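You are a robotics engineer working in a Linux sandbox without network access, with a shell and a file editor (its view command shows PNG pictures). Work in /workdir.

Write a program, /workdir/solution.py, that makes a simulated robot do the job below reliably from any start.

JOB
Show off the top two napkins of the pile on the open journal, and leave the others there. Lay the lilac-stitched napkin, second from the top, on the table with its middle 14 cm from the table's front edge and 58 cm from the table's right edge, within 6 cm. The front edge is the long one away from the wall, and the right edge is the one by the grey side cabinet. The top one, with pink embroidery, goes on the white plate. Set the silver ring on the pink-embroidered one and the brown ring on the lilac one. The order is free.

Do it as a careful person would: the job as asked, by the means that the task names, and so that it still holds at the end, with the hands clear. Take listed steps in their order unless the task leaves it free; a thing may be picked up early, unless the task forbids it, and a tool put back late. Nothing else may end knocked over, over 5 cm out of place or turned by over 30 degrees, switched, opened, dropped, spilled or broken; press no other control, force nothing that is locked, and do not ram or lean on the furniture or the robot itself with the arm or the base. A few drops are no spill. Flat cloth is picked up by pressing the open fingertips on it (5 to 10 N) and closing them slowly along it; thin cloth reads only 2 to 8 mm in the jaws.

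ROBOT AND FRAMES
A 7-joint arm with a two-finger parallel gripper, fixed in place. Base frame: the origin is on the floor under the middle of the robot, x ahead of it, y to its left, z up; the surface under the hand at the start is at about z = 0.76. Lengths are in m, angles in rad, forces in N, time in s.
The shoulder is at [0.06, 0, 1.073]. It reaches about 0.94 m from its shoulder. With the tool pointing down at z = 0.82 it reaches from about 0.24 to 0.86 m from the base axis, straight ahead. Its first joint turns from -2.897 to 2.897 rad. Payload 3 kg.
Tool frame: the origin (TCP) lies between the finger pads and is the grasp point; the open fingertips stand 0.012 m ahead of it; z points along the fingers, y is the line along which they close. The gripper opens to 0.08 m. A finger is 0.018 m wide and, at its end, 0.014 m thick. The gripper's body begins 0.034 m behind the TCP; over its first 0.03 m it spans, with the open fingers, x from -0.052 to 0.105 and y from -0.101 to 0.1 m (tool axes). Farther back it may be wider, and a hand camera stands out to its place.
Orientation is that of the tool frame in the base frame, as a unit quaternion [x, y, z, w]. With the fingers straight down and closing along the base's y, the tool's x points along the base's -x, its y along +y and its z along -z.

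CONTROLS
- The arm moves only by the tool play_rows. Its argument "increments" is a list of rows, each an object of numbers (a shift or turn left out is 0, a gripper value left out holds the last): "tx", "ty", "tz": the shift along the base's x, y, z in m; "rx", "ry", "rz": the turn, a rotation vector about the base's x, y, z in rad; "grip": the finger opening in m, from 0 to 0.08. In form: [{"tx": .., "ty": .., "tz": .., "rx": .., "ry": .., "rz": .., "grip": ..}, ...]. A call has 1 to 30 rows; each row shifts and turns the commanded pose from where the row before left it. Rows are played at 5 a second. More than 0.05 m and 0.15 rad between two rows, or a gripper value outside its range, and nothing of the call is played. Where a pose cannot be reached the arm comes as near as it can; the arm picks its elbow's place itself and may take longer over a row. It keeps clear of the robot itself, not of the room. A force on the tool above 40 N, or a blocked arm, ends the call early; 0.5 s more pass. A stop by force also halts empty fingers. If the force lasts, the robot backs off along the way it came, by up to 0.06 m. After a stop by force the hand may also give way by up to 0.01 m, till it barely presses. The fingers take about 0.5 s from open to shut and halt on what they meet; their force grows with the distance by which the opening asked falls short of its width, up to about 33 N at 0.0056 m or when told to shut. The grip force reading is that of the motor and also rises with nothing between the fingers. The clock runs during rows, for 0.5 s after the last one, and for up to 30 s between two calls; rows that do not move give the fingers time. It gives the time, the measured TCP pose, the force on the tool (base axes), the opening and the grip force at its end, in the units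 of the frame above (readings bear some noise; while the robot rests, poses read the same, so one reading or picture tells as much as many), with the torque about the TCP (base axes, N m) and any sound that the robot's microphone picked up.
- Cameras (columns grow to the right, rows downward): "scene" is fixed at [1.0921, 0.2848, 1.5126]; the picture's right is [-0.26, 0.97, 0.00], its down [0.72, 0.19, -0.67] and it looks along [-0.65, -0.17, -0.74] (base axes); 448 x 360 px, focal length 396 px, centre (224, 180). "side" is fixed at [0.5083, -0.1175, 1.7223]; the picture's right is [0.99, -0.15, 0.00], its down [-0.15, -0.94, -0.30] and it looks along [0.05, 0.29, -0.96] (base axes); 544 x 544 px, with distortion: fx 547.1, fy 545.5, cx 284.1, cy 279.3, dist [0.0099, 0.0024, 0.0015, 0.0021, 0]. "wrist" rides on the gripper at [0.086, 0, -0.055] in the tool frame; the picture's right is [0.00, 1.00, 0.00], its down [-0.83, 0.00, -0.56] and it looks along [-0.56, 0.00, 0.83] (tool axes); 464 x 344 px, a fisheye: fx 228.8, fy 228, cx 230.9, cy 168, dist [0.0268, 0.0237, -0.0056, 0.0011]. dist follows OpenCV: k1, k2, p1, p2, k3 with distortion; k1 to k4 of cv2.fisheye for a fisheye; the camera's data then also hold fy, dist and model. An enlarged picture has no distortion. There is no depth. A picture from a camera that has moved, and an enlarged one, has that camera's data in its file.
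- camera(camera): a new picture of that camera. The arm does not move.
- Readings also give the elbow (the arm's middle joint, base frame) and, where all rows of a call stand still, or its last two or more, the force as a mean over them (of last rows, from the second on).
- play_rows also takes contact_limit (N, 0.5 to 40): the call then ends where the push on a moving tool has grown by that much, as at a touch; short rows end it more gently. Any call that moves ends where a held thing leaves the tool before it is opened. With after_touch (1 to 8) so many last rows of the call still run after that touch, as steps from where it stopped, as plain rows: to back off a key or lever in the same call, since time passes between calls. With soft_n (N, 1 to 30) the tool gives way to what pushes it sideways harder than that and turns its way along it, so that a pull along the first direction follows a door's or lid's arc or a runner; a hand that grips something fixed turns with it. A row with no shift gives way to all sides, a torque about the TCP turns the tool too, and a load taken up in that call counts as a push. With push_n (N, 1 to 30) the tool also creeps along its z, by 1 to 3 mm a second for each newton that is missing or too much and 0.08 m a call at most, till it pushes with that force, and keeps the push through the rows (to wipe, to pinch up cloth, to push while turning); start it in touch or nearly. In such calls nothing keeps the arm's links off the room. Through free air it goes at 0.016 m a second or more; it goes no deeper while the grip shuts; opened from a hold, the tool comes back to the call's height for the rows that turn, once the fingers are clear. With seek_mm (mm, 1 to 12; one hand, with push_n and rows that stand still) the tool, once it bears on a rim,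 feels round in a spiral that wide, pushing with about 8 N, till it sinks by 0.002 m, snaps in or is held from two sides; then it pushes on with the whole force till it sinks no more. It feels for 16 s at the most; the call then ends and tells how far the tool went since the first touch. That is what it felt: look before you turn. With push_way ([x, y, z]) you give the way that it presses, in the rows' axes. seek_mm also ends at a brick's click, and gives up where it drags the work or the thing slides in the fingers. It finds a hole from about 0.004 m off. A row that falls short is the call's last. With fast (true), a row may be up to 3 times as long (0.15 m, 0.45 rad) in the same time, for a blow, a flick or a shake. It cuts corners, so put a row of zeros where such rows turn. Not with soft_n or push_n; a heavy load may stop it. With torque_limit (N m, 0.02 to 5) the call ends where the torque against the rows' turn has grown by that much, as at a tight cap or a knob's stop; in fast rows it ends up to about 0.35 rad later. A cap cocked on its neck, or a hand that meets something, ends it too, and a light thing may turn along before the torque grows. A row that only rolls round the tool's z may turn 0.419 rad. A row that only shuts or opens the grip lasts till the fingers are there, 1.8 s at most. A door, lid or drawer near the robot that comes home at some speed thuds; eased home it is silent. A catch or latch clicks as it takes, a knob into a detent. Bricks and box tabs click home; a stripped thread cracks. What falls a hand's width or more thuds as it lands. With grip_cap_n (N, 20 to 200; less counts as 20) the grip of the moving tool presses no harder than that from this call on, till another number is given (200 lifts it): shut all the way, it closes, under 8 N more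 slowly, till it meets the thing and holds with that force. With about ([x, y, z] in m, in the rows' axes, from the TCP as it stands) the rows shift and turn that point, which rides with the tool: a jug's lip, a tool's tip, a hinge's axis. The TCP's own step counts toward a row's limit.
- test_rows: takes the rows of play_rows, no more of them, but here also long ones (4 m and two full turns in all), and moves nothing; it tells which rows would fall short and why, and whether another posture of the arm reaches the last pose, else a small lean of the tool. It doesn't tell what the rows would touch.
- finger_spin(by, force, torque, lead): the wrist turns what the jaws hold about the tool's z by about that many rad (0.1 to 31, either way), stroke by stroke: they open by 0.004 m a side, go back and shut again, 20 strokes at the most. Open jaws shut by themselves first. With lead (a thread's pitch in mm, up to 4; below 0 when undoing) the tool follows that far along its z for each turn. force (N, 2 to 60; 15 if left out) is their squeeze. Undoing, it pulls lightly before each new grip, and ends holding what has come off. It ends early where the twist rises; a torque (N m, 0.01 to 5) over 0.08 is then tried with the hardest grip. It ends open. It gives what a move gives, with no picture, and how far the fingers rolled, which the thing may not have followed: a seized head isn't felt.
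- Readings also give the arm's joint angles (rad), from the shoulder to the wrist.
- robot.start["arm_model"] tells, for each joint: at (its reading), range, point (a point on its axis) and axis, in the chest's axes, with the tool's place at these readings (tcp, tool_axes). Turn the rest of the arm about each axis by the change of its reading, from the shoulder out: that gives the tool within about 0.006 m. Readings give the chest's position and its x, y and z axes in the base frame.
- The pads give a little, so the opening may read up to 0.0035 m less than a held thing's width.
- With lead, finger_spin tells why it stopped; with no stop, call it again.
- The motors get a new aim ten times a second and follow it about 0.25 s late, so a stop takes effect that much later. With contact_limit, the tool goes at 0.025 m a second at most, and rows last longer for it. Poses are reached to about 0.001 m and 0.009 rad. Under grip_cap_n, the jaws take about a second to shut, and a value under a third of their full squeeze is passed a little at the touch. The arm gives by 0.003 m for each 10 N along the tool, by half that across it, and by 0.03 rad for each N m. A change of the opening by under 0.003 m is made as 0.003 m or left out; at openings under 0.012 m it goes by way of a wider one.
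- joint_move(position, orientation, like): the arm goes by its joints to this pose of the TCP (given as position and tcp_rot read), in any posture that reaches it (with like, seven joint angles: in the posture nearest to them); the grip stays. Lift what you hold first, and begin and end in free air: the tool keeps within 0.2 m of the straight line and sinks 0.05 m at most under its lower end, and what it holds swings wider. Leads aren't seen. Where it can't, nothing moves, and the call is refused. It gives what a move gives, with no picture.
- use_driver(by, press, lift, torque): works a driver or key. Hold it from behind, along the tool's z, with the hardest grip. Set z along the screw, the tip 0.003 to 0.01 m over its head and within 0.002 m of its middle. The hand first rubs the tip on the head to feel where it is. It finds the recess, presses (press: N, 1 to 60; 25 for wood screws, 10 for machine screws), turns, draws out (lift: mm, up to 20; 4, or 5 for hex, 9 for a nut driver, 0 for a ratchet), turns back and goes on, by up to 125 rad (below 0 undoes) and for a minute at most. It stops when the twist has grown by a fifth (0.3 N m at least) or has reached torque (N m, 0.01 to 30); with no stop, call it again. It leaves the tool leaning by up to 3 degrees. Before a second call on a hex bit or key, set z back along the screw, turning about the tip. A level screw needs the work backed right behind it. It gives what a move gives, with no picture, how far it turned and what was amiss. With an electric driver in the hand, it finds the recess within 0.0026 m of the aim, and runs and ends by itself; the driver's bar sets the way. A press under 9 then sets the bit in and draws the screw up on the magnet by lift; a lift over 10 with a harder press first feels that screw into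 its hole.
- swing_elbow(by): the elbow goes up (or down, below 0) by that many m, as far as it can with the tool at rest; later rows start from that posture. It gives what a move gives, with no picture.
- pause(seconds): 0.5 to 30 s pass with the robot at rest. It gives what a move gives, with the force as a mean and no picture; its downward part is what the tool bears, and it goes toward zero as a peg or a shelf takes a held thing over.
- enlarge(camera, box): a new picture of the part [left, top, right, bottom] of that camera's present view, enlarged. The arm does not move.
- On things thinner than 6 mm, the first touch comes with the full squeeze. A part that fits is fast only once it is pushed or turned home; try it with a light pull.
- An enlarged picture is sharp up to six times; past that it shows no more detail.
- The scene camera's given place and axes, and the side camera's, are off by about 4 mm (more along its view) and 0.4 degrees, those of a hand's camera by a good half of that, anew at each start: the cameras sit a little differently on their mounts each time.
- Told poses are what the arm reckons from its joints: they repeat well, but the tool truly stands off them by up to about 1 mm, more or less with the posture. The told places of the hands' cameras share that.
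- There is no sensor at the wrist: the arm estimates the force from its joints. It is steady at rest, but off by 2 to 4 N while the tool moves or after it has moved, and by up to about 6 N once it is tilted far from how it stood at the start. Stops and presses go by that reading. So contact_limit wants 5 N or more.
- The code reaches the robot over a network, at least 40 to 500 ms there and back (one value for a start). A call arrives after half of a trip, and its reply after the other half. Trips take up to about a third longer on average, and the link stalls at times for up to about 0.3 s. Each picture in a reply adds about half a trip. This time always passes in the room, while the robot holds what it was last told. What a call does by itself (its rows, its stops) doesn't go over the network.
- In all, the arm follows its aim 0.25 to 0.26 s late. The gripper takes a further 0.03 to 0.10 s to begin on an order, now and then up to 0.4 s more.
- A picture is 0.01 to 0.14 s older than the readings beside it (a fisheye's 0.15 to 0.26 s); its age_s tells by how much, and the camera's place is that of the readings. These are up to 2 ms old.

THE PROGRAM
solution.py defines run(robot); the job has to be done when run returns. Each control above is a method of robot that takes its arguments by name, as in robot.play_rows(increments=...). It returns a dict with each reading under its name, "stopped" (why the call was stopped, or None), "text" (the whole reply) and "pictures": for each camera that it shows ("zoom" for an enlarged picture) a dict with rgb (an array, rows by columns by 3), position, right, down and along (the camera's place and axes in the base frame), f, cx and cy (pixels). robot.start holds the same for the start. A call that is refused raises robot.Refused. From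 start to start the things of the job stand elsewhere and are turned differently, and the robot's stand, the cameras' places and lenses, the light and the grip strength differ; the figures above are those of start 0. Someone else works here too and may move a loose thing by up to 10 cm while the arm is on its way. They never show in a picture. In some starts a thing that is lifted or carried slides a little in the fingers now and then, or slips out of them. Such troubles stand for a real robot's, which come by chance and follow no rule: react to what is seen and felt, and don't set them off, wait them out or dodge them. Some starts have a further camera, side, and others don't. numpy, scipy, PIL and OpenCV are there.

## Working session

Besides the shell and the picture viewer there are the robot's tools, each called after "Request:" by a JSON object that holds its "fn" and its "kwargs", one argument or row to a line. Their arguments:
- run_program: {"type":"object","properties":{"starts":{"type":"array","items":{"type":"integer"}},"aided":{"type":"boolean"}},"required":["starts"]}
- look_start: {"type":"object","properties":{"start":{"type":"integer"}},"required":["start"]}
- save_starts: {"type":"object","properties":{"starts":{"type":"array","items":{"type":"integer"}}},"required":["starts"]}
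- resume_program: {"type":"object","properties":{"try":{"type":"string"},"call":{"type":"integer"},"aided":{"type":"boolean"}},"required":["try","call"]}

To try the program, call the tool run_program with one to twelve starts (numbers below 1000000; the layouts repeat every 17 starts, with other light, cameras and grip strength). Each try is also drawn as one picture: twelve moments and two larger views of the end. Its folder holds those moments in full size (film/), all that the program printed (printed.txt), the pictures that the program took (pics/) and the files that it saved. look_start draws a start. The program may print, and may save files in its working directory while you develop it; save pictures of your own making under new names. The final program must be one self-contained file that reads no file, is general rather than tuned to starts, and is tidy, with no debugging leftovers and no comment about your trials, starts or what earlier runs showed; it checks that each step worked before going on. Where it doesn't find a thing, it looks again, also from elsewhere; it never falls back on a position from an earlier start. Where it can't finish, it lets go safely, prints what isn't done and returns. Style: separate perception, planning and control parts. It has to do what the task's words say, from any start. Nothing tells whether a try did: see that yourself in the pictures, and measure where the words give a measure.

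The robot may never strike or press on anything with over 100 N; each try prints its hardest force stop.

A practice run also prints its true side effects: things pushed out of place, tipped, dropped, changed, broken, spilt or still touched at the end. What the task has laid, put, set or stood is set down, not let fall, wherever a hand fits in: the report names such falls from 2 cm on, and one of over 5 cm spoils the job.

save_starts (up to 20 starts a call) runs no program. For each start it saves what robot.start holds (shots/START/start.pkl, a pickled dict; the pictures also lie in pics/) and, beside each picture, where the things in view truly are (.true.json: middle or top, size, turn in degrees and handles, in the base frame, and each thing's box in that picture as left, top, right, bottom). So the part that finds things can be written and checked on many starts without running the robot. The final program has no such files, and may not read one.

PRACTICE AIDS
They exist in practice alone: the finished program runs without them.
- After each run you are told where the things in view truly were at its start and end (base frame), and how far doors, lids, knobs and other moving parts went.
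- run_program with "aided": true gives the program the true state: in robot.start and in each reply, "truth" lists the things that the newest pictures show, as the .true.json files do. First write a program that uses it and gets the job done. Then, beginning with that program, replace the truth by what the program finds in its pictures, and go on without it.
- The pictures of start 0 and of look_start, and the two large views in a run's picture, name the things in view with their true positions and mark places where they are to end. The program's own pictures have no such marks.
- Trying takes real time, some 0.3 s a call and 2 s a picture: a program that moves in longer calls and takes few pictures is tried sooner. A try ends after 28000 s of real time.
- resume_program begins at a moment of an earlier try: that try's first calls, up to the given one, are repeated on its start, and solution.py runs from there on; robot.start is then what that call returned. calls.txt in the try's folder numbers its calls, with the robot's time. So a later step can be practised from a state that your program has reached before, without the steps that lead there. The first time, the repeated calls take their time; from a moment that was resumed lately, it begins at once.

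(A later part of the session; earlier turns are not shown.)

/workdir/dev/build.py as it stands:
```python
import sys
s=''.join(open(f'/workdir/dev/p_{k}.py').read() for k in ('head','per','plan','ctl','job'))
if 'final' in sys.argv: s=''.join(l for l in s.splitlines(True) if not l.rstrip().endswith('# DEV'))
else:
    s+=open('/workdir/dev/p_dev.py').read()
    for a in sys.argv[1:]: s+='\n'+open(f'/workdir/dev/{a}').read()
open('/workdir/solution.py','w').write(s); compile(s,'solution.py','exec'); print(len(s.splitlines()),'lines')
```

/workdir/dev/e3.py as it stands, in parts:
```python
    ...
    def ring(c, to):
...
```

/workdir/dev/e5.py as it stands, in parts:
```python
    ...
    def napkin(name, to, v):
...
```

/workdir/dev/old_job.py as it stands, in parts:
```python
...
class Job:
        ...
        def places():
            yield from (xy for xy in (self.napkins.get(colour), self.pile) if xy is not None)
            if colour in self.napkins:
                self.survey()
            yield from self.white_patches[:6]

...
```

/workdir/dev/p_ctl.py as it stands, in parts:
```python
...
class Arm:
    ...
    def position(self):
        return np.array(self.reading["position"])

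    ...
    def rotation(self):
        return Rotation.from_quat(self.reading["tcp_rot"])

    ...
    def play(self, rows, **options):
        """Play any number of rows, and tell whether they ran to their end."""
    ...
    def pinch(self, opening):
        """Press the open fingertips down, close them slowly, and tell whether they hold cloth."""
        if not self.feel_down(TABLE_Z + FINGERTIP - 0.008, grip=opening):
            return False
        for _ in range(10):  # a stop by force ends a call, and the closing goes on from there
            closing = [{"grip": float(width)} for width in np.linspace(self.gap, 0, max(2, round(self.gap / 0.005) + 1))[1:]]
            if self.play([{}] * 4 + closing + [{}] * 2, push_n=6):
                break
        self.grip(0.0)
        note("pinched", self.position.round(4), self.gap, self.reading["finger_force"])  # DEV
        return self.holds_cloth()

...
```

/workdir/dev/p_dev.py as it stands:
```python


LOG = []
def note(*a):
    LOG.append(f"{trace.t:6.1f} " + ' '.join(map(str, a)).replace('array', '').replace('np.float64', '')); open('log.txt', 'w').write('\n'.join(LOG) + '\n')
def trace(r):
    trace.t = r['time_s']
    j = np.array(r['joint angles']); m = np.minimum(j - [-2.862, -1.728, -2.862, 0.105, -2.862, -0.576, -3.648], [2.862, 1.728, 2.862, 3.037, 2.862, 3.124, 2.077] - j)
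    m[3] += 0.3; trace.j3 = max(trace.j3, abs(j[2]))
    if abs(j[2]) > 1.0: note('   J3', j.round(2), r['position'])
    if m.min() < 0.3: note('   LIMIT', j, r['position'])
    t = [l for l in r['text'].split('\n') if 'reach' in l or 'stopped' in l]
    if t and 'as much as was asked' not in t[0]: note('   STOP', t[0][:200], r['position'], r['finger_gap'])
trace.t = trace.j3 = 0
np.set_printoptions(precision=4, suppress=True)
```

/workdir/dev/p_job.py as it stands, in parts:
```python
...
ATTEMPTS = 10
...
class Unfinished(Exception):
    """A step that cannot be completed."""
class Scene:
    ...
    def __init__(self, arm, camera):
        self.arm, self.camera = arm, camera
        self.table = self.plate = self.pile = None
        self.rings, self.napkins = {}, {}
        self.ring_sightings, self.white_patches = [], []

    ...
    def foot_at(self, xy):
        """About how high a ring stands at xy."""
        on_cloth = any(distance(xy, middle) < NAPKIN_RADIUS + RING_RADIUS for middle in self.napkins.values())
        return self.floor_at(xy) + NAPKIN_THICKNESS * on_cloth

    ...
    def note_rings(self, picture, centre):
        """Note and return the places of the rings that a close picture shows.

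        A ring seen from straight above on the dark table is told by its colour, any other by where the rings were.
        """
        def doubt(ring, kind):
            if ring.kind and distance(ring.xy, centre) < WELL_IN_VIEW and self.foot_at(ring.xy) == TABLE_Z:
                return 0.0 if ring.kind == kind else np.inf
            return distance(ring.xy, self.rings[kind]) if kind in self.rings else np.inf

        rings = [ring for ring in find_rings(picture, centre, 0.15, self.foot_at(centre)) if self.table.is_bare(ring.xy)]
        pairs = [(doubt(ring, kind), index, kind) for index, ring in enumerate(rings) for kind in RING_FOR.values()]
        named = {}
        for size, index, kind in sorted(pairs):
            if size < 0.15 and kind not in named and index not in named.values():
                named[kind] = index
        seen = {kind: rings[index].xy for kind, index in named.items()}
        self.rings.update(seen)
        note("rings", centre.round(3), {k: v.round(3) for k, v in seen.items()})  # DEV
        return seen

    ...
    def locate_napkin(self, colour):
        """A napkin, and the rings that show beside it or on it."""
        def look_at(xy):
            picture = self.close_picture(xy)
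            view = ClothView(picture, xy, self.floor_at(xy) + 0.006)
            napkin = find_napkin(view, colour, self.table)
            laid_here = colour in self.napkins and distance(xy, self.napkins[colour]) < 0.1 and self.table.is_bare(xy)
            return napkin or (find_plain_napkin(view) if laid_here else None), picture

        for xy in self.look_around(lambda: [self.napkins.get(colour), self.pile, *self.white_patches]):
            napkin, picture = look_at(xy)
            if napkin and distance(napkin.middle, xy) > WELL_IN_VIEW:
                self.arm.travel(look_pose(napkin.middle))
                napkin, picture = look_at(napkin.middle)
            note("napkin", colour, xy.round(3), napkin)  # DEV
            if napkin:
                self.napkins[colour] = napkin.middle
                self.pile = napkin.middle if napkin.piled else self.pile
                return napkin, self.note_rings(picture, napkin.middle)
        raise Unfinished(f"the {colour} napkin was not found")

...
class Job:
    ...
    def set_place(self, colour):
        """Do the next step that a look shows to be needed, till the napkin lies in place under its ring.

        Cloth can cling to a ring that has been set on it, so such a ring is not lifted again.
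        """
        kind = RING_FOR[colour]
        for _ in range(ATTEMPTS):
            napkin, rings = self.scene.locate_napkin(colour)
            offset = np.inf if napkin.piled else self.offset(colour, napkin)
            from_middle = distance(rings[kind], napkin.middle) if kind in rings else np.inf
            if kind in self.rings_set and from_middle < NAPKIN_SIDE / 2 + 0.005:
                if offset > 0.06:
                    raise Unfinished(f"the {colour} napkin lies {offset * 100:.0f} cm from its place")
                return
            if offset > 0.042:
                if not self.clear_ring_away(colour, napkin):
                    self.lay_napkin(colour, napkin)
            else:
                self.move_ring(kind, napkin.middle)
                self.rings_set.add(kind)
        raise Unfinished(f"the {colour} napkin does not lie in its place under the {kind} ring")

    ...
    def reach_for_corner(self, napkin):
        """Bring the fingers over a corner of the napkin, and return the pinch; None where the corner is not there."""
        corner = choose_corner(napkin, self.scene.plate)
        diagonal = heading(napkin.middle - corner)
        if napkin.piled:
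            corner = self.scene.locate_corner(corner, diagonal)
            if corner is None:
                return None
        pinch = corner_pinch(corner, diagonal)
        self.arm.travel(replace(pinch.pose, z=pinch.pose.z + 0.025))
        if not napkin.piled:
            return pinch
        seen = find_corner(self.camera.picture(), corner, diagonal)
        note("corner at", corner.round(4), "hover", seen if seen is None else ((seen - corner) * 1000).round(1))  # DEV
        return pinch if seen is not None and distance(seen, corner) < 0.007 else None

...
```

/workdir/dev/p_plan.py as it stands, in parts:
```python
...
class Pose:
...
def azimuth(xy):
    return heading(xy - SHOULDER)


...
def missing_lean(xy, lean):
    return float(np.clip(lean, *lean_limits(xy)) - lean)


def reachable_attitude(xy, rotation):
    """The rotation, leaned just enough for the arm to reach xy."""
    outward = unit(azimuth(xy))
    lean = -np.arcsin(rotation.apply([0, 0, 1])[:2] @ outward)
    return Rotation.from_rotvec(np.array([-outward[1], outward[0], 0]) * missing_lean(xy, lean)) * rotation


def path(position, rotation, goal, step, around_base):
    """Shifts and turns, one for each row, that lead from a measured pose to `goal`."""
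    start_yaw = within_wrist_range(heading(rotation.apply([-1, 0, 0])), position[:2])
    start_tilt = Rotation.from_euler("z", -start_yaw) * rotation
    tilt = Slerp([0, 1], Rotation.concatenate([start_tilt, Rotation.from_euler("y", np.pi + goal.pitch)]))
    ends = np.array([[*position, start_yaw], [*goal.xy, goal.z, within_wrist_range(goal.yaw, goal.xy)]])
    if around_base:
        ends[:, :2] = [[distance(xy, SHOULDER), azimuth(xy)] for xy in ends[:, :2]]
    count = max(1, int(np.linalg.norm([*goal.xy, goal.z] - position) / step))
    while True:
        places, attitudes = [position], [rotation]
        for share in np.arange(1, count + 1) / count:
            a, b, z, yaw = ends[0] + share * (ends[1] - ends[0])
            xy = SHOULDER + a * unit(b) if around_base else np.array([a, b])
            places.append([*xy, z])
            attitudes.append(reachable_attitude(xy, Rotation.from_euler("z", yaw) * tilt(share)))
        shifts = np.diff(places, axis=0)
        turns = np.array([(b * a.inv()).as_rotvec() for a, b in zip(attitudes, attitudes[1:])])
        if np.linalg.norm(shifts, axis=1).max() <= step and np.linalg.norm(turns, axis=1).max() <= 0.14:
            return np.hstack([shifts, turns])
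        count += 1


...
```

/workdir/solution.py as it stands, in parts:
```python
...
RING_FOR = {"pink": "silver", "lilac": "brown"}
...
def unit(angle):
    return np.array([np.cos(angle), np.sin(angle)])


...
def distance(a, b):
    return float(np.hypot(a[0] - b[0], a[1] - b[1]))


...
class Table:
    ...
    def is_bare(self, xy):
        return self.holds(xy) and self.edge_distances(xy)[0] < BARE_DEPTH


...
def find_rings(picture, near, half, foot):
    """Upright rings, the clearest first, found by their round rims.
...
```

```bash
cd /workdir && cat runs/017_start218/log.txt | cut -c1-220; echo; cat runs/017_start218/calls.txt | cut -c1-200 | head -150; ls runs/017_start218 runs/017_start218/film
```

```text
  13.8 straighten [ 0.74 -0.5   0.66  2.14  0.25  1.61 -0.27]
  13.8         to [ 1.52 -0.38  0.04  2.15  0.01  1.56 -0.02] 16.0 None
  17.0 stock Table(corner=([ 0.26, -0.1 ]), turn=(0.0)) [0.36  0.081] {'brown': ([0.315 , 0.3015]), 'silver': ([0.36 , 0.675])}
  25.5 straighten [ 0.65  0.71 -0.46  1.39  0.31  1.22 -0.16]
  25.5         to [ 0.33  0.66 -0.02  1.4   0.02  1.18 -0.01] 27.2 None
  28.1 square 0.93 [0.   0.11 0.62 0.15]
  28.1 napkin pink [0.728 0.22 ] Napkin(middle=([0.712 , 0.2024]), corners=[([0.6257, 0.2009])], piled=True)
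  28.1 rings [0.712 0.202] {}
  34.5 plate (0.9632646441459656, ([0.359, 0.082]))
  36.8 rings [0.359 0.082] {}
  41.3 corner 0.92
  46.2 corner 0.93
  46.2 mount [ 1.6 -0.4]
  50.1 corner 0.88
  50.1 corner at [0.6201 0.2013] hover [0. 0.]
  63.0 pinched [0.6399 0.2017 0.7949] 0.004 6.6
  72.0 plate (0.7093057632446289, ([0.357, 0.085]))
  86.8    patch 0.97
  86.8 napkin pink [0.354 0.091] Napkin(middle=([0.3678, 0.0931]), corners=[([0.4377, 0.1365], dtype=float32), ([0.3017, 0.0477], dtype=float32), ([0.4065, 0.0237], dtype=float32), ([0.3265, 0.1597], dtype=float32)], pil
  86.8 rings [0.368 0.093] {}
  89.7 plate (0.9623651504516602, ([0.358, 0.081]))
  96.9    circle 0.98 [0.361 0.684] silver [ 0.77 -0.03]
  96.9 rings [0.36  0.675] {'silver': ([0.361, 0.684])}
 101.5    circle 0.95 [0.361 0.685] silver [ 0.93 -0.06]
 106.3 ring gap [0.3606 0.6842 0.7791] 0.045 36.7
 119.6 ring down [0.3678 0.0937 0.788 ] 0.045 [0.7, -1.2, 0.3]
 126.0    patch 0.98
 126.0 napkin pink [0.368 0.093] Napkin(middle=([0.366 , 0.0991]), corners=[([0.4382, 0.1427], dtype=float32), ([0.4062, 0.0291], dtype=float32), ([0.299 , 0.0547], dtype=float32), ([0.3246, 0.1667], dtype=float32)], pil
 126.0    circle 0.68 [0.365 0.094] silver [-0.55  0.02]
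 126.0 rings [0.366 0.099] {'silver': ([0.365, 0.094])}
 128.8 plate (0.9600928425788879, ([0.358, 0.081]))
 132.8 square 0.86 [0.26 0.63 0.17 0.01]
 132.8 napkin lilac [0.712 0.202] Napkin(middle=([0.7368, 0.2312]), corners=[([0.6507, 0.2372])], piled=True)
 132.8 rings [0.737 0.231] {}
 138.2 rings [0.4  0.48] {}
 142.8 corner 0.96
 146.9 corner 0.94
 146.9 corner at [0.6495 0.2368] hover [0.8 0.4]
 160.1 pinched [0.6693 0.2358 0.795 ] 0.0042 10.1
 180.2    patch 0.91
 180.2 napkin lilac [0.404 0.485] Napkin(middle=([0.3971, 0.4761]), corners=[([0.4596, 0.4266], dtype=float32), ([0.4396, 0.5434], dtype=float32), ([0.33  , 0.5154], dtype=float32), ([0.3564, 0.4114], dtype=float32)], pi
 180.2 rings [0.397 0.476] {}
 183.8    circle 0.9 [0.314 0.303] brown [0.14 0.31]
 183.8 rings [0.315 0.302] {'brown': ([0.314, 0.303])}
 188.1    circle 0.79 [0.314 0.303] brown [-0.06  0.29]
 192.7 ring gap [0.3147 0.3027 0.7789] 0.0452 36.9
 203.0 ring down [0.3977 0.4765 0.7807] 0.0452 [0.3, 0.6, -1.5]
 209.4    patch 0.97
 209.4 napkin lilac [0.397 0.476] Napkin(middle=([0.3865, 0.4805]), corners=[([0.4323, 0.5497], dtype=float32), ([0.3379, 0.4145], dtype=float32), ([0.4515, 0.4329], dtype=float32), ([0.3235, 0.5265], dtype=float32)], pi
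 209.4    circle 0.87 [0.393 0.476] brown [-1.17  0.28]
 209.4 rings [0.387 0.481] {'brown': ([0.393, 0.476])}
 213.9    patch 0.98
 213.9 napkin pink [0.366 0.099] Napkin(middle=([0.3661, 0.0988]), corners=[([0.438 , 0.1423], dtype=float32), ([0.406 , 0.0287], dtype=float32), ([0.2988, 0.0543], dtype=float32), ([0.3244, 0.1663], dtype=float32)], pil
 213.9    circle 0.65 [0.366 0.093] silver [-0.54  0.02]
 213.9 rings [0.366 0.099] {'silver': ([0.366, 0.093])}
 216.8 plate (0.960578203201294, ([0.358, 0.081]))
 220.9 pile {'pink': 0, 'lilac': 8, 'blue': 206, 'green': 432, 'yellow': 339}

1 1.9 s play_rows
2 2.8 s play_rows
3 3.0 s camera
4 6.0 s play_rows
5 7.8 s play_rows
6 8.0 s camera
7 10.2 s play_rows
8 11.2 s play_rows
9 11.5 s camera
10 13.8 s play_rows
11 16.0 s joint_move
12 17.0 s play_rows
13 17.2 s camera
14 25.5 s play_rows
15 27.2 s joint_move
16 28.1 s play_rows
17 28.4 s camera
18 28.8 s enlarge
19 32.9 s play_rows
20 34.5 s play_rows
21 34.8 s camera
22 35.9 s play_rows
23 36.8 s play_rows
24 37.1 s camera
25 37.4 s enlarge
26 40.4 s play_rows
27 41.3 s play_rows
28 41.6 s camera
29 41.9 s enlarge
30 45.2 s play_rows
31 46.2 s play_rows
32 46.5 s camera
33 46.8 s enlarge
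34 47.9 s play_rows
35 49.2 s play_rows
36 50.1 s play_rows
37 50.4 s camera
38 53.0 s play_rows
39 62.1 s play_rows
40 63.0 s play_rows
41 64.8 s play_rows
42 66.7 s play_rows
43 71.1 s play_rows
44 72.0 s play_rows
45 72.2 s camera
46 73.8 s play_rows
47 76.8 s play_rows
48 78.3 s play_rows
49 79.9 s play_rows
50 81.2 s play_rows
51 82.4 s play_rows
52 85.9 s play_rows
53 86.8 s play_rows
54 87.0 s camera
55 87.4 s enlarge
56 88.8 s play_rows
57 89.7 s play_rows
58 89.9 s camera
59 95.2 s play_rows
60 96.9 s play_rows
61 97.2 s camera
62 97.6 s enlarge
63 99.1 s play_rows
64 100.6 s play_rows
65 101.5 s play_rows
66 101.8 s camera
67 104.4 s play_rows
68 106.3 s play_rows
69 107.6 s play_rows
70 113.2 s play_rows
71 119.6 s play_rows
72 121.4 s play_rows
73 122.7 s play_rows
74 123.9 s play_rows
75 125.0 s play_rows
76 126.0 s play_rows
77 126.2 s camera
78 126.5 s enlarge
79 127.9 s play_rows
80 128.8 s play_rows
81 129.1 s camera
82 131.8 s play_rows
83 132.8 s play_rows
84 133.0 s camera
85 133.4 s enlarge
86 137.2 s play_rows
87 138.2 s play_rows
88 138.4 s camera
89 138.9 s enlarge
90 141.9 s play_rows
91 142.8 s play_rows
92 143.1 s camera
93 143.4 s enlarge
94 144.6 s play_rows
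95 145.9 s play_rows
96 146.9 s play_rows
97 147.2 s camera
98 149.7 s play_rows
99 159.1 s play_rows
100 160.1 s play_rows
101 161.8 s play_rows
102 163.9 s play_rows
103 167.2 s play_rows
104 168.6 s play_rows
105 171.5 s play_rows
106 173.9 s play_rows
107 175.4 s play_rows
108 176.7 s play_rows
109 177.9 s play_rows
110 179.3 s play_rows
111 180.2 s play_rows
112 180.5 s camera
113 180.8 s enlarge
114 182.9 s play_rows
115 183.8 s play_rows
116 184.1 s camera
117 184.4 s enlarge
118 185.8 s play_rows
119 187.1 s play_rows
120 188.1 s play_rows
121 188.3 s camera
122 191.0 s play_rows
123 192.7 s play_rows
124 194.0 s play_rows
125 196.4 s play_rows
126 203.0 s play_rows
127 204.8 s play_rows
128 206.1 s play_rows
129 207.2 s play_rows
130 208.4 s play_rows
131 209.4 s play_rows
132 209.6 s camera
133 209.9 s enlarge
134 213.0 s play_rows
135 213.9 s play_rows
136 214.1 s camera
137 214.4 s enlarge
138 215.8 s play_rows
139 216.8 s play_rows
140 217.0 s camera
141 220.0 s play_rows
142 220.9 s play_rows
143 221.2 s camera
144 221.5 s enlarge
145 223.1 s play_rows
runs/017_start218:
calls.txt
film
film.png
log.txt
pics
printed.txt
solution.py

runs/017_start218/film:
00_0s.png
01_17s.png
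02_33s.png
03_53s.png
04_77s.png
05_89s.png
06_106s.png
07_120s.png
08_142s.png
09_169s.png
10_188s.png
11_223s.png
```

```bash
cd /workdir && cat runs/017_start217/log.txt | cut -c1-260
```

```text
   3.1 straighten [-0.04 -0.41 -0.41  2.14 -0.13  1.58  0.14]
   3.1         to [-0.51 -0.37 -0.02  2.14 -0.    1.57 -0.  ] 4.9 None
  12.6 straighten [ 0.16 -0.47  0.59  2.14  0.21  1.59 -0.23]
  12.6         to [ 0.85 -0.38  0.02  2.15  0.    1.56 -0.01] 14.8 None
  19.9 stock Table(corner=([0.3602, 0.0826]), turn=(0.7897614865274342)) [0.267 0.273] {'silver': ([0.2085, 0.4785]), 'brown': ([0.078 , 0.5115])}
  27.9 square 0.96 [0.   0.1  0.64 0.16]
  27.9 napkin pink [0.464 0.636] Napkin(middle=([0.4672, 0.6096]), corners=[([0.4067, 0.5481])], piled=True)
  27.9 rings [0.467 0.61 ] {}
  33.6 plate (0.9589555263519287, ([0.267, 0.275]))
  36.2 rings [0.267 0.275] {}
  41.4 corner 0.92
  46.8 corner 0.92
  46.8 mount [ 1.1 -1.1]
  51.3 corner 0.9
  51.3 corner at [0.4039 0.5449] hover [-1.6 -2. ]
  57.4    STOP stopped in row 8: the force on the tool passed its limit at 40 N (the readings are from after the stop); the commanded pose is now the measured one [0.4179, 0.5585, 0.7954] 0.0398
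  63.5 pinched [0.4181 0.5595 0.7952] 0.0034 31.6
  71.6 plate (0.7032426595687866, ([0.266, 0.275]))
  91.6    patch 0.92
  91.6 napkin pink [0.263 0.281] Napkin(middle=([0.2715, 0.2814]), corners=[([0.3346, 0.3352], dtype=float32), ([0.3186, 0.22  ], dtype=float32), ([0.2194, 0.3376], dtype=float32), ([0.2218, 0.2232], dtype=float32)], piled=False)
  91.6 rings [0.272 0.281] {}
  95.1 plate (0.9599612951278687, ([0.267, 0.274]))
  98.8    circle 0.98 [0.206 0.486] silver [ 0.84 -0.05]
  98.8    circle 0.8 [0.078 0.512] brown [0.17 0.28]
  98.8 rings [0.208 0.479] {'silver': ([0.206, 0.486]), 'brown': ([0.078, 0.512])}
 103.8    circle 0.84 [0.206 0.484] silver [ 0.6  -0.06]
 109.0 ring gap [0.2065 0.4867 0.7791] 0.0447 32.8
 119.2 ring down [0.2714 0.2816 0.7876] 0.0447 [-2.7, 0.3, 1.1]
 126.3    patch 0.97
 126.3 napkin pink [0.272 0.281] Napkin(middle=([0.2769, 0.2846]), corners=[([0.3395, 0.3406], dtype=float32), ([0.3283, 0.223 ], dtype=float32), ([0.2227, 0.3422], dtype=float32), ([0.2219, 0.2278], dtype=float32)], piled=False)
 126.3    circle 0.69 [0.27  0.281] silver [-0.42  0.01]
 126.3 rings [0.277 0.285] {'silver': ([0.27 , 0.281])}
 129.6 plate (0.9569805860519409, ([0.267, 0.273]))
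 133.9 square 0.81 [0.01 0.23 0.63 0.16]
 133.9 napkin lilac [0.467 0.61 ] Napkin(middle=([0.4688, 0.64  ]), corners=[([0.4042, 0.5828])], piled=True)
 133.9 rings [0.469 0.64 ] {}
 138.7 straighten [ 1.11  0.36  0.52  1.95 -0.21  0.99  0.15]
 138.7         to [ 1.55  0.31  0.05  1.96 -0.02  0.97  0.02] 140.5 None
 141.6    circle 0.88 [0.076 0.515] brown [0.1  0.28]
 141.6 rings [0.047 0.59 ] {'brown': ([0.076, 0.515])}
 145.0    circle 0.83 [0.077 0.513] brown [0.08 0.32]
 145.0 rings [0.076 0.515] {'brown': ([0.077, 0.513])}
 149.8    circle 0.67 [0.028 0.465] brown [2.14 0.18]
 153.9    circle 0.82 [0.027 0.466] brown [0.08 0.31]
 153.9 rings [0.077 0.513] {'brown': ([0.027, 0.466])}
 157.3    circle 0.84 [0.026 0.465] brown [0.09 0.33]
 157.3 rings [0.027 0.466] {'brown': ([0.026, 0.465])}
 162.4    circle 0.7 [0.027 0.463] brown [0.  0.2]
 167.4 ring gap [0.0267 0.465  0.7791] 0.045 32.0
 168.9    STOP stopped in row 2: the held thing left the tool; the commanded pose is now the measured one [0.0265, 0.464, 0.8007] 0.0
 169.9 ring down [0.0265 0.4642 0.8007] 0.0 [-0.3, 1.6, -1.5]
 177.1    circle 0.86 [0.03  0.464] brown [0.09 0.33]
 177.1 rings [0.026 0.464] {'brown': ([0.03 , 0.464])}
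 185.6 ring gap [0.0301 0.4641 0.7796] 0.0452 31.4
 193.6 ring down [0.1189 0.4353 0.7797] 0.0452 [0.6, -0.7, -1.0]
 202.2 square 0.85 [0.   0.21 0.63 0.17]
 202.2 napkin lilac [0.469 0.64 ] Napkin(middle=([0.4696, 0.64  ]), corners=[([0.4045, 0.5834])], piled=True)
 202.2 rings [0.47 0.64] {}
 208.0 rings [0.047 0.59 ] {}
 213.1 corner 0.97
 217.8 corner 0.95
 217.8 corner at [0.4053 0.5842] hover [-2.  -0.8]
 232.8 pinched [0.4215 0.5974 0.7962] 0.0039 20.5
 259.1    patch 0.79
 259.1 napkin lilac [0.046 0.597] Napkin(middle=([0.0427, 0.5819]), corners=[([0.0204, 0.6563], dtype=float32), ([0.05  , 0.5067], dtype=float32), ([0.114 , 0.5867], dtype=float32), ([-0.0044,  0.5523], dtype=float32)], piled=False)
 259.1 rings [0.043 0.582] {}
 263.2    circle 0.84 [0.12  0.435] brown [0.09 0.33]
 263.2 rings [0.119 0.435] {'brown': ([0.12 , 0.435])}
 268.0    circle 0.67 [0.12  0.434] brown [-0.01  0.2 ]
 273.0 ring gap [0.1194 0.4349 0.7789] 0.0452 32.1
 283.3 ring down [0.0437 0.5831 0.7807] 0.0452 [0.8, -0.3, 0.1]
 290.3    patch 0.82
 290.3 napkin lilac [0.043 0.582] Napkin(middle=([0.0238, 0.5787]), corners=[([0.0323, 0.4995], dtype=float32), ([0.0011, 0.6547], dtype=float32), ([0.0955, 0.5859], dtype=float32), ([-0.0229,  0.5459], dtype=float32)], piled=False)
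 290.3    circle 0.88 [0.041 0.58 ] brown [-1.04  0.24]
 290.3 rings [0.024 0.579] {'brown': ([0.041, 0.58 ])}
 295.4    patch 0.97
 295.4 napkin pink [0.277 0.285] Napkin(middle=([0.2769, 0.2845]), corners=[([0.3401, 0.3398], dtype=float32), ([0.3281, 0.223 ], dtype=float32), ([0.2217, 0.3422], dtype=float32), ([0.2217, 0.2278], dtype=float32)], piled=False)
 295.4    circle 0.71 [0.27  0.281] silver [-0.43  0.01]
 295.4 rings [0.277 0.285] {'silver': ([0.27 , 0.281])}
 298.8 plate (0.957237958908081, ([0.267, 0.273]))
 303.9 pile {'pink': 0, 'lilac': 9, 'blue': 214, 'green': 435, 'yellow': 333}
```

View /workdir/runs/017_start218/film.png

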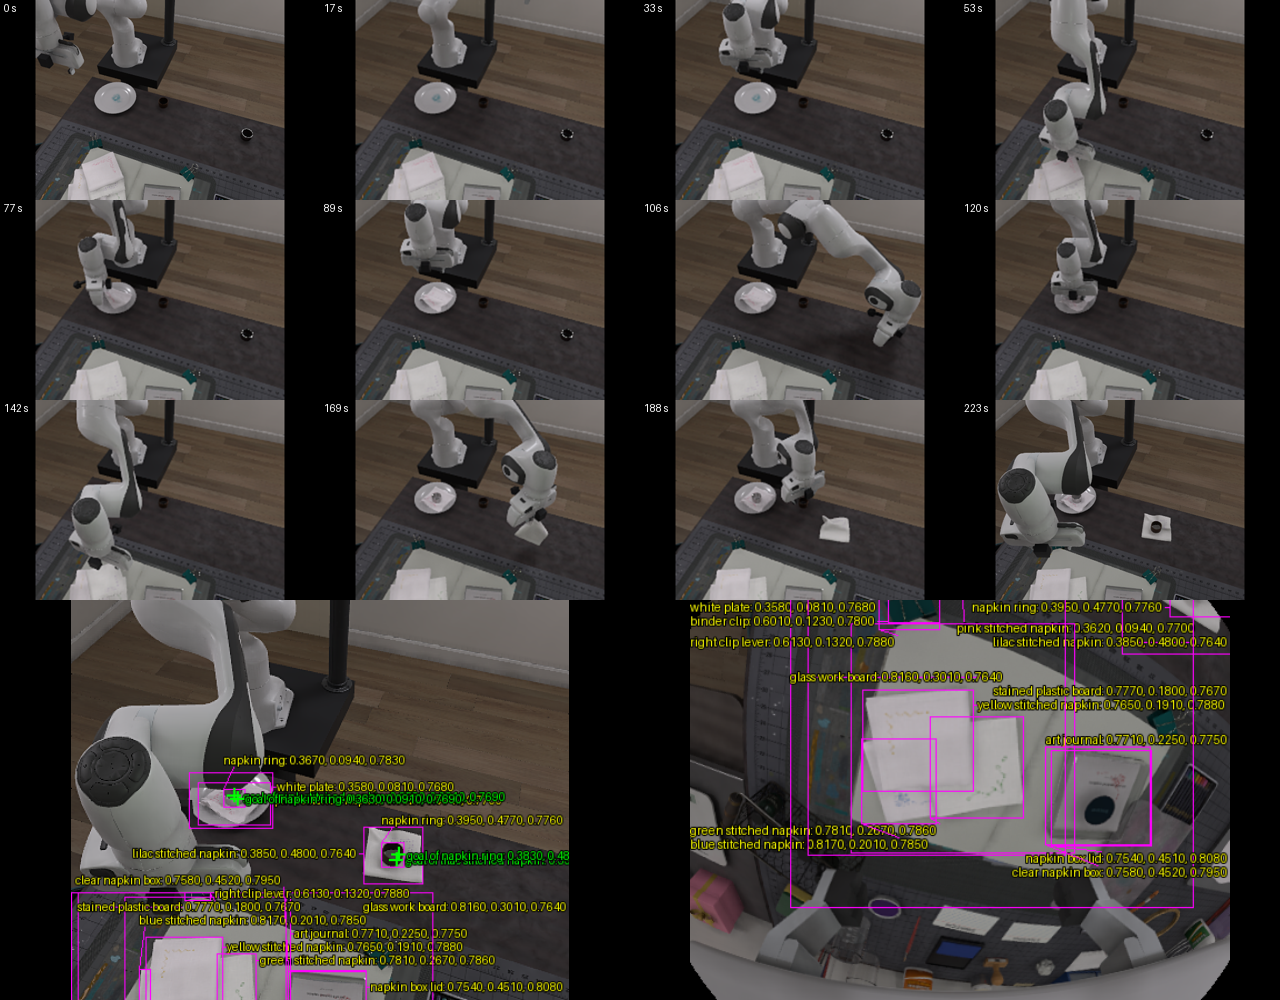

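```bash
cd /workdir; ls runs/017_start218/pics | head -80; cat dev/lib.py
```

```text
000_scene.json
000_scene.png
000_side.json
000_side.png
000_wrist.json
000_wrist.png
003_wrist.json
003_wrist.png
007_wrist.json
007_wrist.png
011_wrist.json
011_wrist.png
016_wrist.json
016_wrist.png
021_wrist.json
021_wrist.png
022_zoom.json
022_zoom.png
026_wrist.json
026_wrist.png
029_wrist.json
029_wrist.png
030_zoom.json
030_zoom.png
034_wrist.json
034_wrist.png
035_zoom.json
035_zoom.png
039_wrist.json
039_wrist.png
040_zoom.json
040_zoom.png
044_wrist.json
044_wrist.png
055_wrist.json
055_wrist.png
066_wrist.json
066_wrist.png
067_zoom.json
067_zoom.png
071_wrist.json
071_wrist.png
075_wrist.json
075_wrist.png
076_zoom.json
076_zoom.png
081_wrist.json
081_wrist.png
096_wrist.json
096_wrist.png
097_zoom.json
097_zoom.png
100_wrist.json
100_wrist.png
104_wrist.json
104_wrist.png
105_zoom.json
105_zoom.png
108_wrist.json
108_wrist.png
109_zoom.json
109_zoom.png
113_wrist.json
113_wrist.png
114_zoom.json
114_zoom.png
118_wrist.json
118_wrist.png
137_wrist.json
137_wrist.png
138_zoom.json
138_zoom.png
141_wrist.json
141_wrist.png
142_zoom.json
142_zoom.png
147_wrist.json
147_wrist.png
159_wrist.json
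159_wrist.png
import pickle, glob, json, sys
import numpy as np, cv2
from PIL import Image
sys.path.insert(0,'/workdir/dev')
def data():
    for f in sorted(glob.glob('/workdir/runs/008_start*/data.pkl')):
        s=int(f.split('start')[1].split('/')[0]); d=pickle.load(open(f,'rb'))
        T=pickle.load(open(f'/workdir/shots/{s%17}/start.pkl','rb'))
        yield s,d
def sheet(ims, cols, size=None, name='t'):
    ims=[np.ascontiguousarray(np.clip(i,0,255).astype(np.uint8)) for i in ims]
    ims=[np.dstack([i]*3) if i.ndim==2 else i for i in ims]
    if size:
        ims=[cv2.resize(i,None,fx=size/max(i.shape[:2]),fy=size/max(i.shape[:2]),interpolation=cv2.INTER_AREA if size<max(i.shape[:2]) else cv2.INTER_CUBIC) for i in ims]
    h=max(i.shape[0] for i in ims); w=max(i.shape[1] for i in ims)
    M=np.zeros((h*((len(ims)+cols-1)//cols),w*cols,3),np.uint8)
    for j,i in enumerate(ims): M[j//cols*h:j//cols*h+i.shape[0], j%cols*w:j%cols*w+i.shape[1]]=i
    Image.fromarray(M).save(f'/workdir/pics/{name}.png')
def loadpic(png):
    j=json.load(open(png[:-4]+'.json')); j['rgb']=np.array(Image.open(png).convert('RGB')); return j
def pic(run, n):
    p=loadpic(glob.glob(f'/workdir/runs/{run}/pics/{n:03d}_*.png')[0])
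    for k in('position','right','down','along'): p[k]=np.array(p[k])
    return p
def pics(run, kind='*'):
    return [int(f.split('/')[-1][:3]) for f in sorted(glob.glob(f'/workdir/runs/{run}/pics/*_{kind}.png'))]
```

```bash
cd /workdir && cp -r dev dev_bak_017 && python3 dev/build.py final && (python3 -m pyflakes solution.py 2>&1 | head; python3 -m pycodestyle --max-line-length=120 solution.py 2>&1 | head); awk 'length>120{print FILENAME": "FNR": "length}' solution.py; grep -n "note(\|trace(\|DEV\|open(" solution.py; python3 - <<'E'
import ast,collections,re
src=open('/workdir/solution.py').read()
t=ast.parse(src)
defs=[]
for n in ast.walk(t):
    if isinstance(n,(ast.FunctionDef,ast.ClassDef)): defs.append(n.name)
for n in t.body:
    if isinstance(n,ast.Assign):
        for x in ast.walk(n.targets[0]):
            if isinstance(x,ast.Name): defs.append(x.id)
    if isinstance(n,(ast.Import,ast.ImportFrom)):
        defs+= [a.asname or a.name for a in n.names]
for d in defs:
    c=len(re.findall(r'\b'+d+r'\b',src))
    if c<2: print('unused',d)
# unused locals / args
for f in ast.walk(t):
    if isinstance(f,ast.FunctionDef):
        st={x.id for x in ast.walk(f) if isinstance(x,ast.Name) and isinstance(x.ctx,ast.Store)}|{a.arg for a in f.args.args}
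        ld={x.id for x in ast.walk(f) if isinstance(x,ast.Name) and isinstance(x.ctx,ast.Load)}
        u=st-ld-{'_','self'}
        if u: print(f.name,u)
attrs=collections.Counter(x.attr for x in ast.walk(t) if isinstance(x,ast.Attribute) and isinstance(x.ctx,ast.Load))
for x in ast.walk(t):
    if isinstance(x,ast.Attribute) and isinstance(x.ctx,ast.Store) and not attrs[x.attr]: print('attr',x.attr)
E
```

```text
1031 lines
python3.13: No module named pyflakes
python3.13: No module named pycodestyle
solution.py: 643: 125
solution.py: 788: 121
```

```bash
cd /workdir && python3 - <<'E'
import re
def sub(f, a, b):
    s=open(f).read(); assert s.count(a)==1,(f,a,s.count(a)); open(f,'w').write(s.replace(a,b))

# planning: a path always starts from the measured attitude
sub('dev/p_plan.py','''def reachable_attitude(xy, rotation):
    """The rotation, leaned just enough for the arm to reach xy."""
    outward = unit(azimuth(xy))
    lean = -np.arcsin(rotation.apply([0, 0, 1])[:2] @ outward)
    return Rotation.from_rotvec(np.array([-outward[1], outward[0], 0]) * missing_lean(xy, lean)) * rotation
''','''def lean_to_reach(xy, rotation):
    """The rotation vector that leans the hand just enough for the arm to reach xy."""
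    outward = unit(azimuth(xy))
    lean = -np.arcsin(rotation.apply([0, 0, 1])[:2] @ outward)
    return np.array([-outward[1], outward[0], 0]) * missing_lean(xy, lean)
''')
sub('dev/p_plan.py','''            places.append([*xy, z])
            attitudes.append(reachable_attitude(xy, Rotation.from_euler("z", yaw) * tilt(share)))
''','''            attitude = Rotation.from_euler("z", yaw) * tilt(share)
            lean = lean_to_reach(xy, attitude) - (1 - share) * start_lean
            places.append([*xy, z])
            attitudes.append(Rotation.from_rotvec(lean) * attitude)
''')
sub('dev/p_plan.py','''    start_tilt = Rotation.from_euler("z", -start_yaw) * rotation
''','''    start_tilt, start_lean = Rotation.from_euler("z", -start_yaw) * rotation, lean_to_reach(position[:2], rotation)
''')

sub('dev/p_ctl.py','''            closing = [{"grip": float(width)} for width in np.linspace(self.gap, 0, max(2, round(self.gap / 0.005) + 1))[1:]]
            if self.play([{}] * 4 + closing + [{}] * 2, push_n=6):
''','''            widths = np.linspace(self.gap, 0, max(2, round(self.gap / 0.005) + 1))[1:]
            if self.play([{}] * 4 + [{"grip": float(width)} for width in widths] + [{}] * 2, push_n=6):
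''')
sub('dev/p_job.py','''        rings = [ring for ring in find_rings(picture, centre, 0.15, self.foot_at(centre)) if self.table.is_bare(ring.xy)]
''','''        rings = [r for r in find_rings(picture, centre, 0.15, self.foot_at(centre)) if self.table.is_bare(r.xy)]
''')
sub('dev/p_job.py','''        self.rings, self.napkins = {}, {}
''','''        self.rings, self.napkins, self.off_pile = {}, {}, set()
''')
sub('dev/p_job.py','''                self.pile = napkin.middle if napkin.piled else self.pile
''','''                if napkin.piled:
                    self.pile = napkin.middle
                else:
                    self.off_pile.add(colour)
''')
sub('dev/p_job.py','''        kind = RING_FOR[colour]
        for _ in range(ATTEMPTS):
            napkin, rings''','''        if colour == "lilac" and "pink" not in self.scene.off_pile:
            raise Unfinished("the lilac napkin was left under the pink one")
        kind = RING_FOR[colour]
        for _ in range(ATTEMPTS):
            napkin, rings''')
E
python3 dev/build.py final && awk 'length>120{print FILENAME": "FNR": "length}' solution.py
python3 - <<'E'
import sys,pickle,glob,numpy as np,time
sys.path.insert(0,'/workdir')
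import solution as S
from scipy.spatial.transform import Rotation as R
for f in sorted(glob.glob('/workdir/shots/*/start.pkl'))[:20]:
    d=pickle.load(open(f,'rb')); print(f.split('/')[-2], np.round(d['position'],3), round(S.distance(d['position'],S.SHOULDER),3), end=' | ')
print()
rng=np.random.default_rng(0); worst=0; t=time.time()
for i in range(300):
    p=np.r_[S.SHOULDER+rng.uniform(.15,.9)*S.unit(rng.uniform(-1.7,2.2)),rng.uniform(.8,1.2)]
    r=R.from_euler('z',rng.uniform(-3,3))*R.from_euler('y',np.pi+rng.uniform(-.3,.3))
    g=S.Pose(S.SHOULDER+rng.uniform(.25,.82)*S.unit(rng.uniform(-1.7,2.2)),rng.uniform(.8,1.2),rng.uniform(-3,3),rng.uniform(0,.3))
    st=S.path(p,r,g,.045,True); worst=max(worst,len(st))
    assert np.allclose(p+st[:,:3].sum(0),[*g.xy,g.z])
print(worst,time.time()-t)
E
rm -rf /workdir/__pycache__
```

```text
1038 lines
0 [0.37  0.29  1.071] 0.425 | 1 [0.536 0.031 1.052] 0.477 | 10 [0.246 0.342 0.981] 0.39 | 11 [0.379 0.411 1.041] 0.521 | 12 [0.401 0.274 1.006] 0.437 | 13 [0.004 0.393 1.006] 0.397 | 14 [ 0.518 -0.092  1.013] 0.467 | 15 [ 0.481 -0.156  1.057] 0.449 | 16 [ 0.43  -0.123  0.978] 0.39 | 2 [0.374 0.372 1.082] 0.487 | 3 [0.431 0.284 1.066] 0.467 | 4 [ 0.48  -0.079  1.054] 0.427 | 5 [ 0.472 -0.113  0.995] 0.427 | 6 [0.223 0.315 1.023] 0.355 | 7 [0.5   0.248 1.02 ] 0.505 | 8 [0.262 0.405 1.055] 0.452 | 9 [0.275 0.418 1.06 ] 0.47 | 
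70 7.464215040206909
```

```bash
cd /workdir
cp solution.py dev/final_v1.py; md5sum solution.py
```

```text
7a77e1339d6f3fd69a89c5bd35b3535a  solution.py
```

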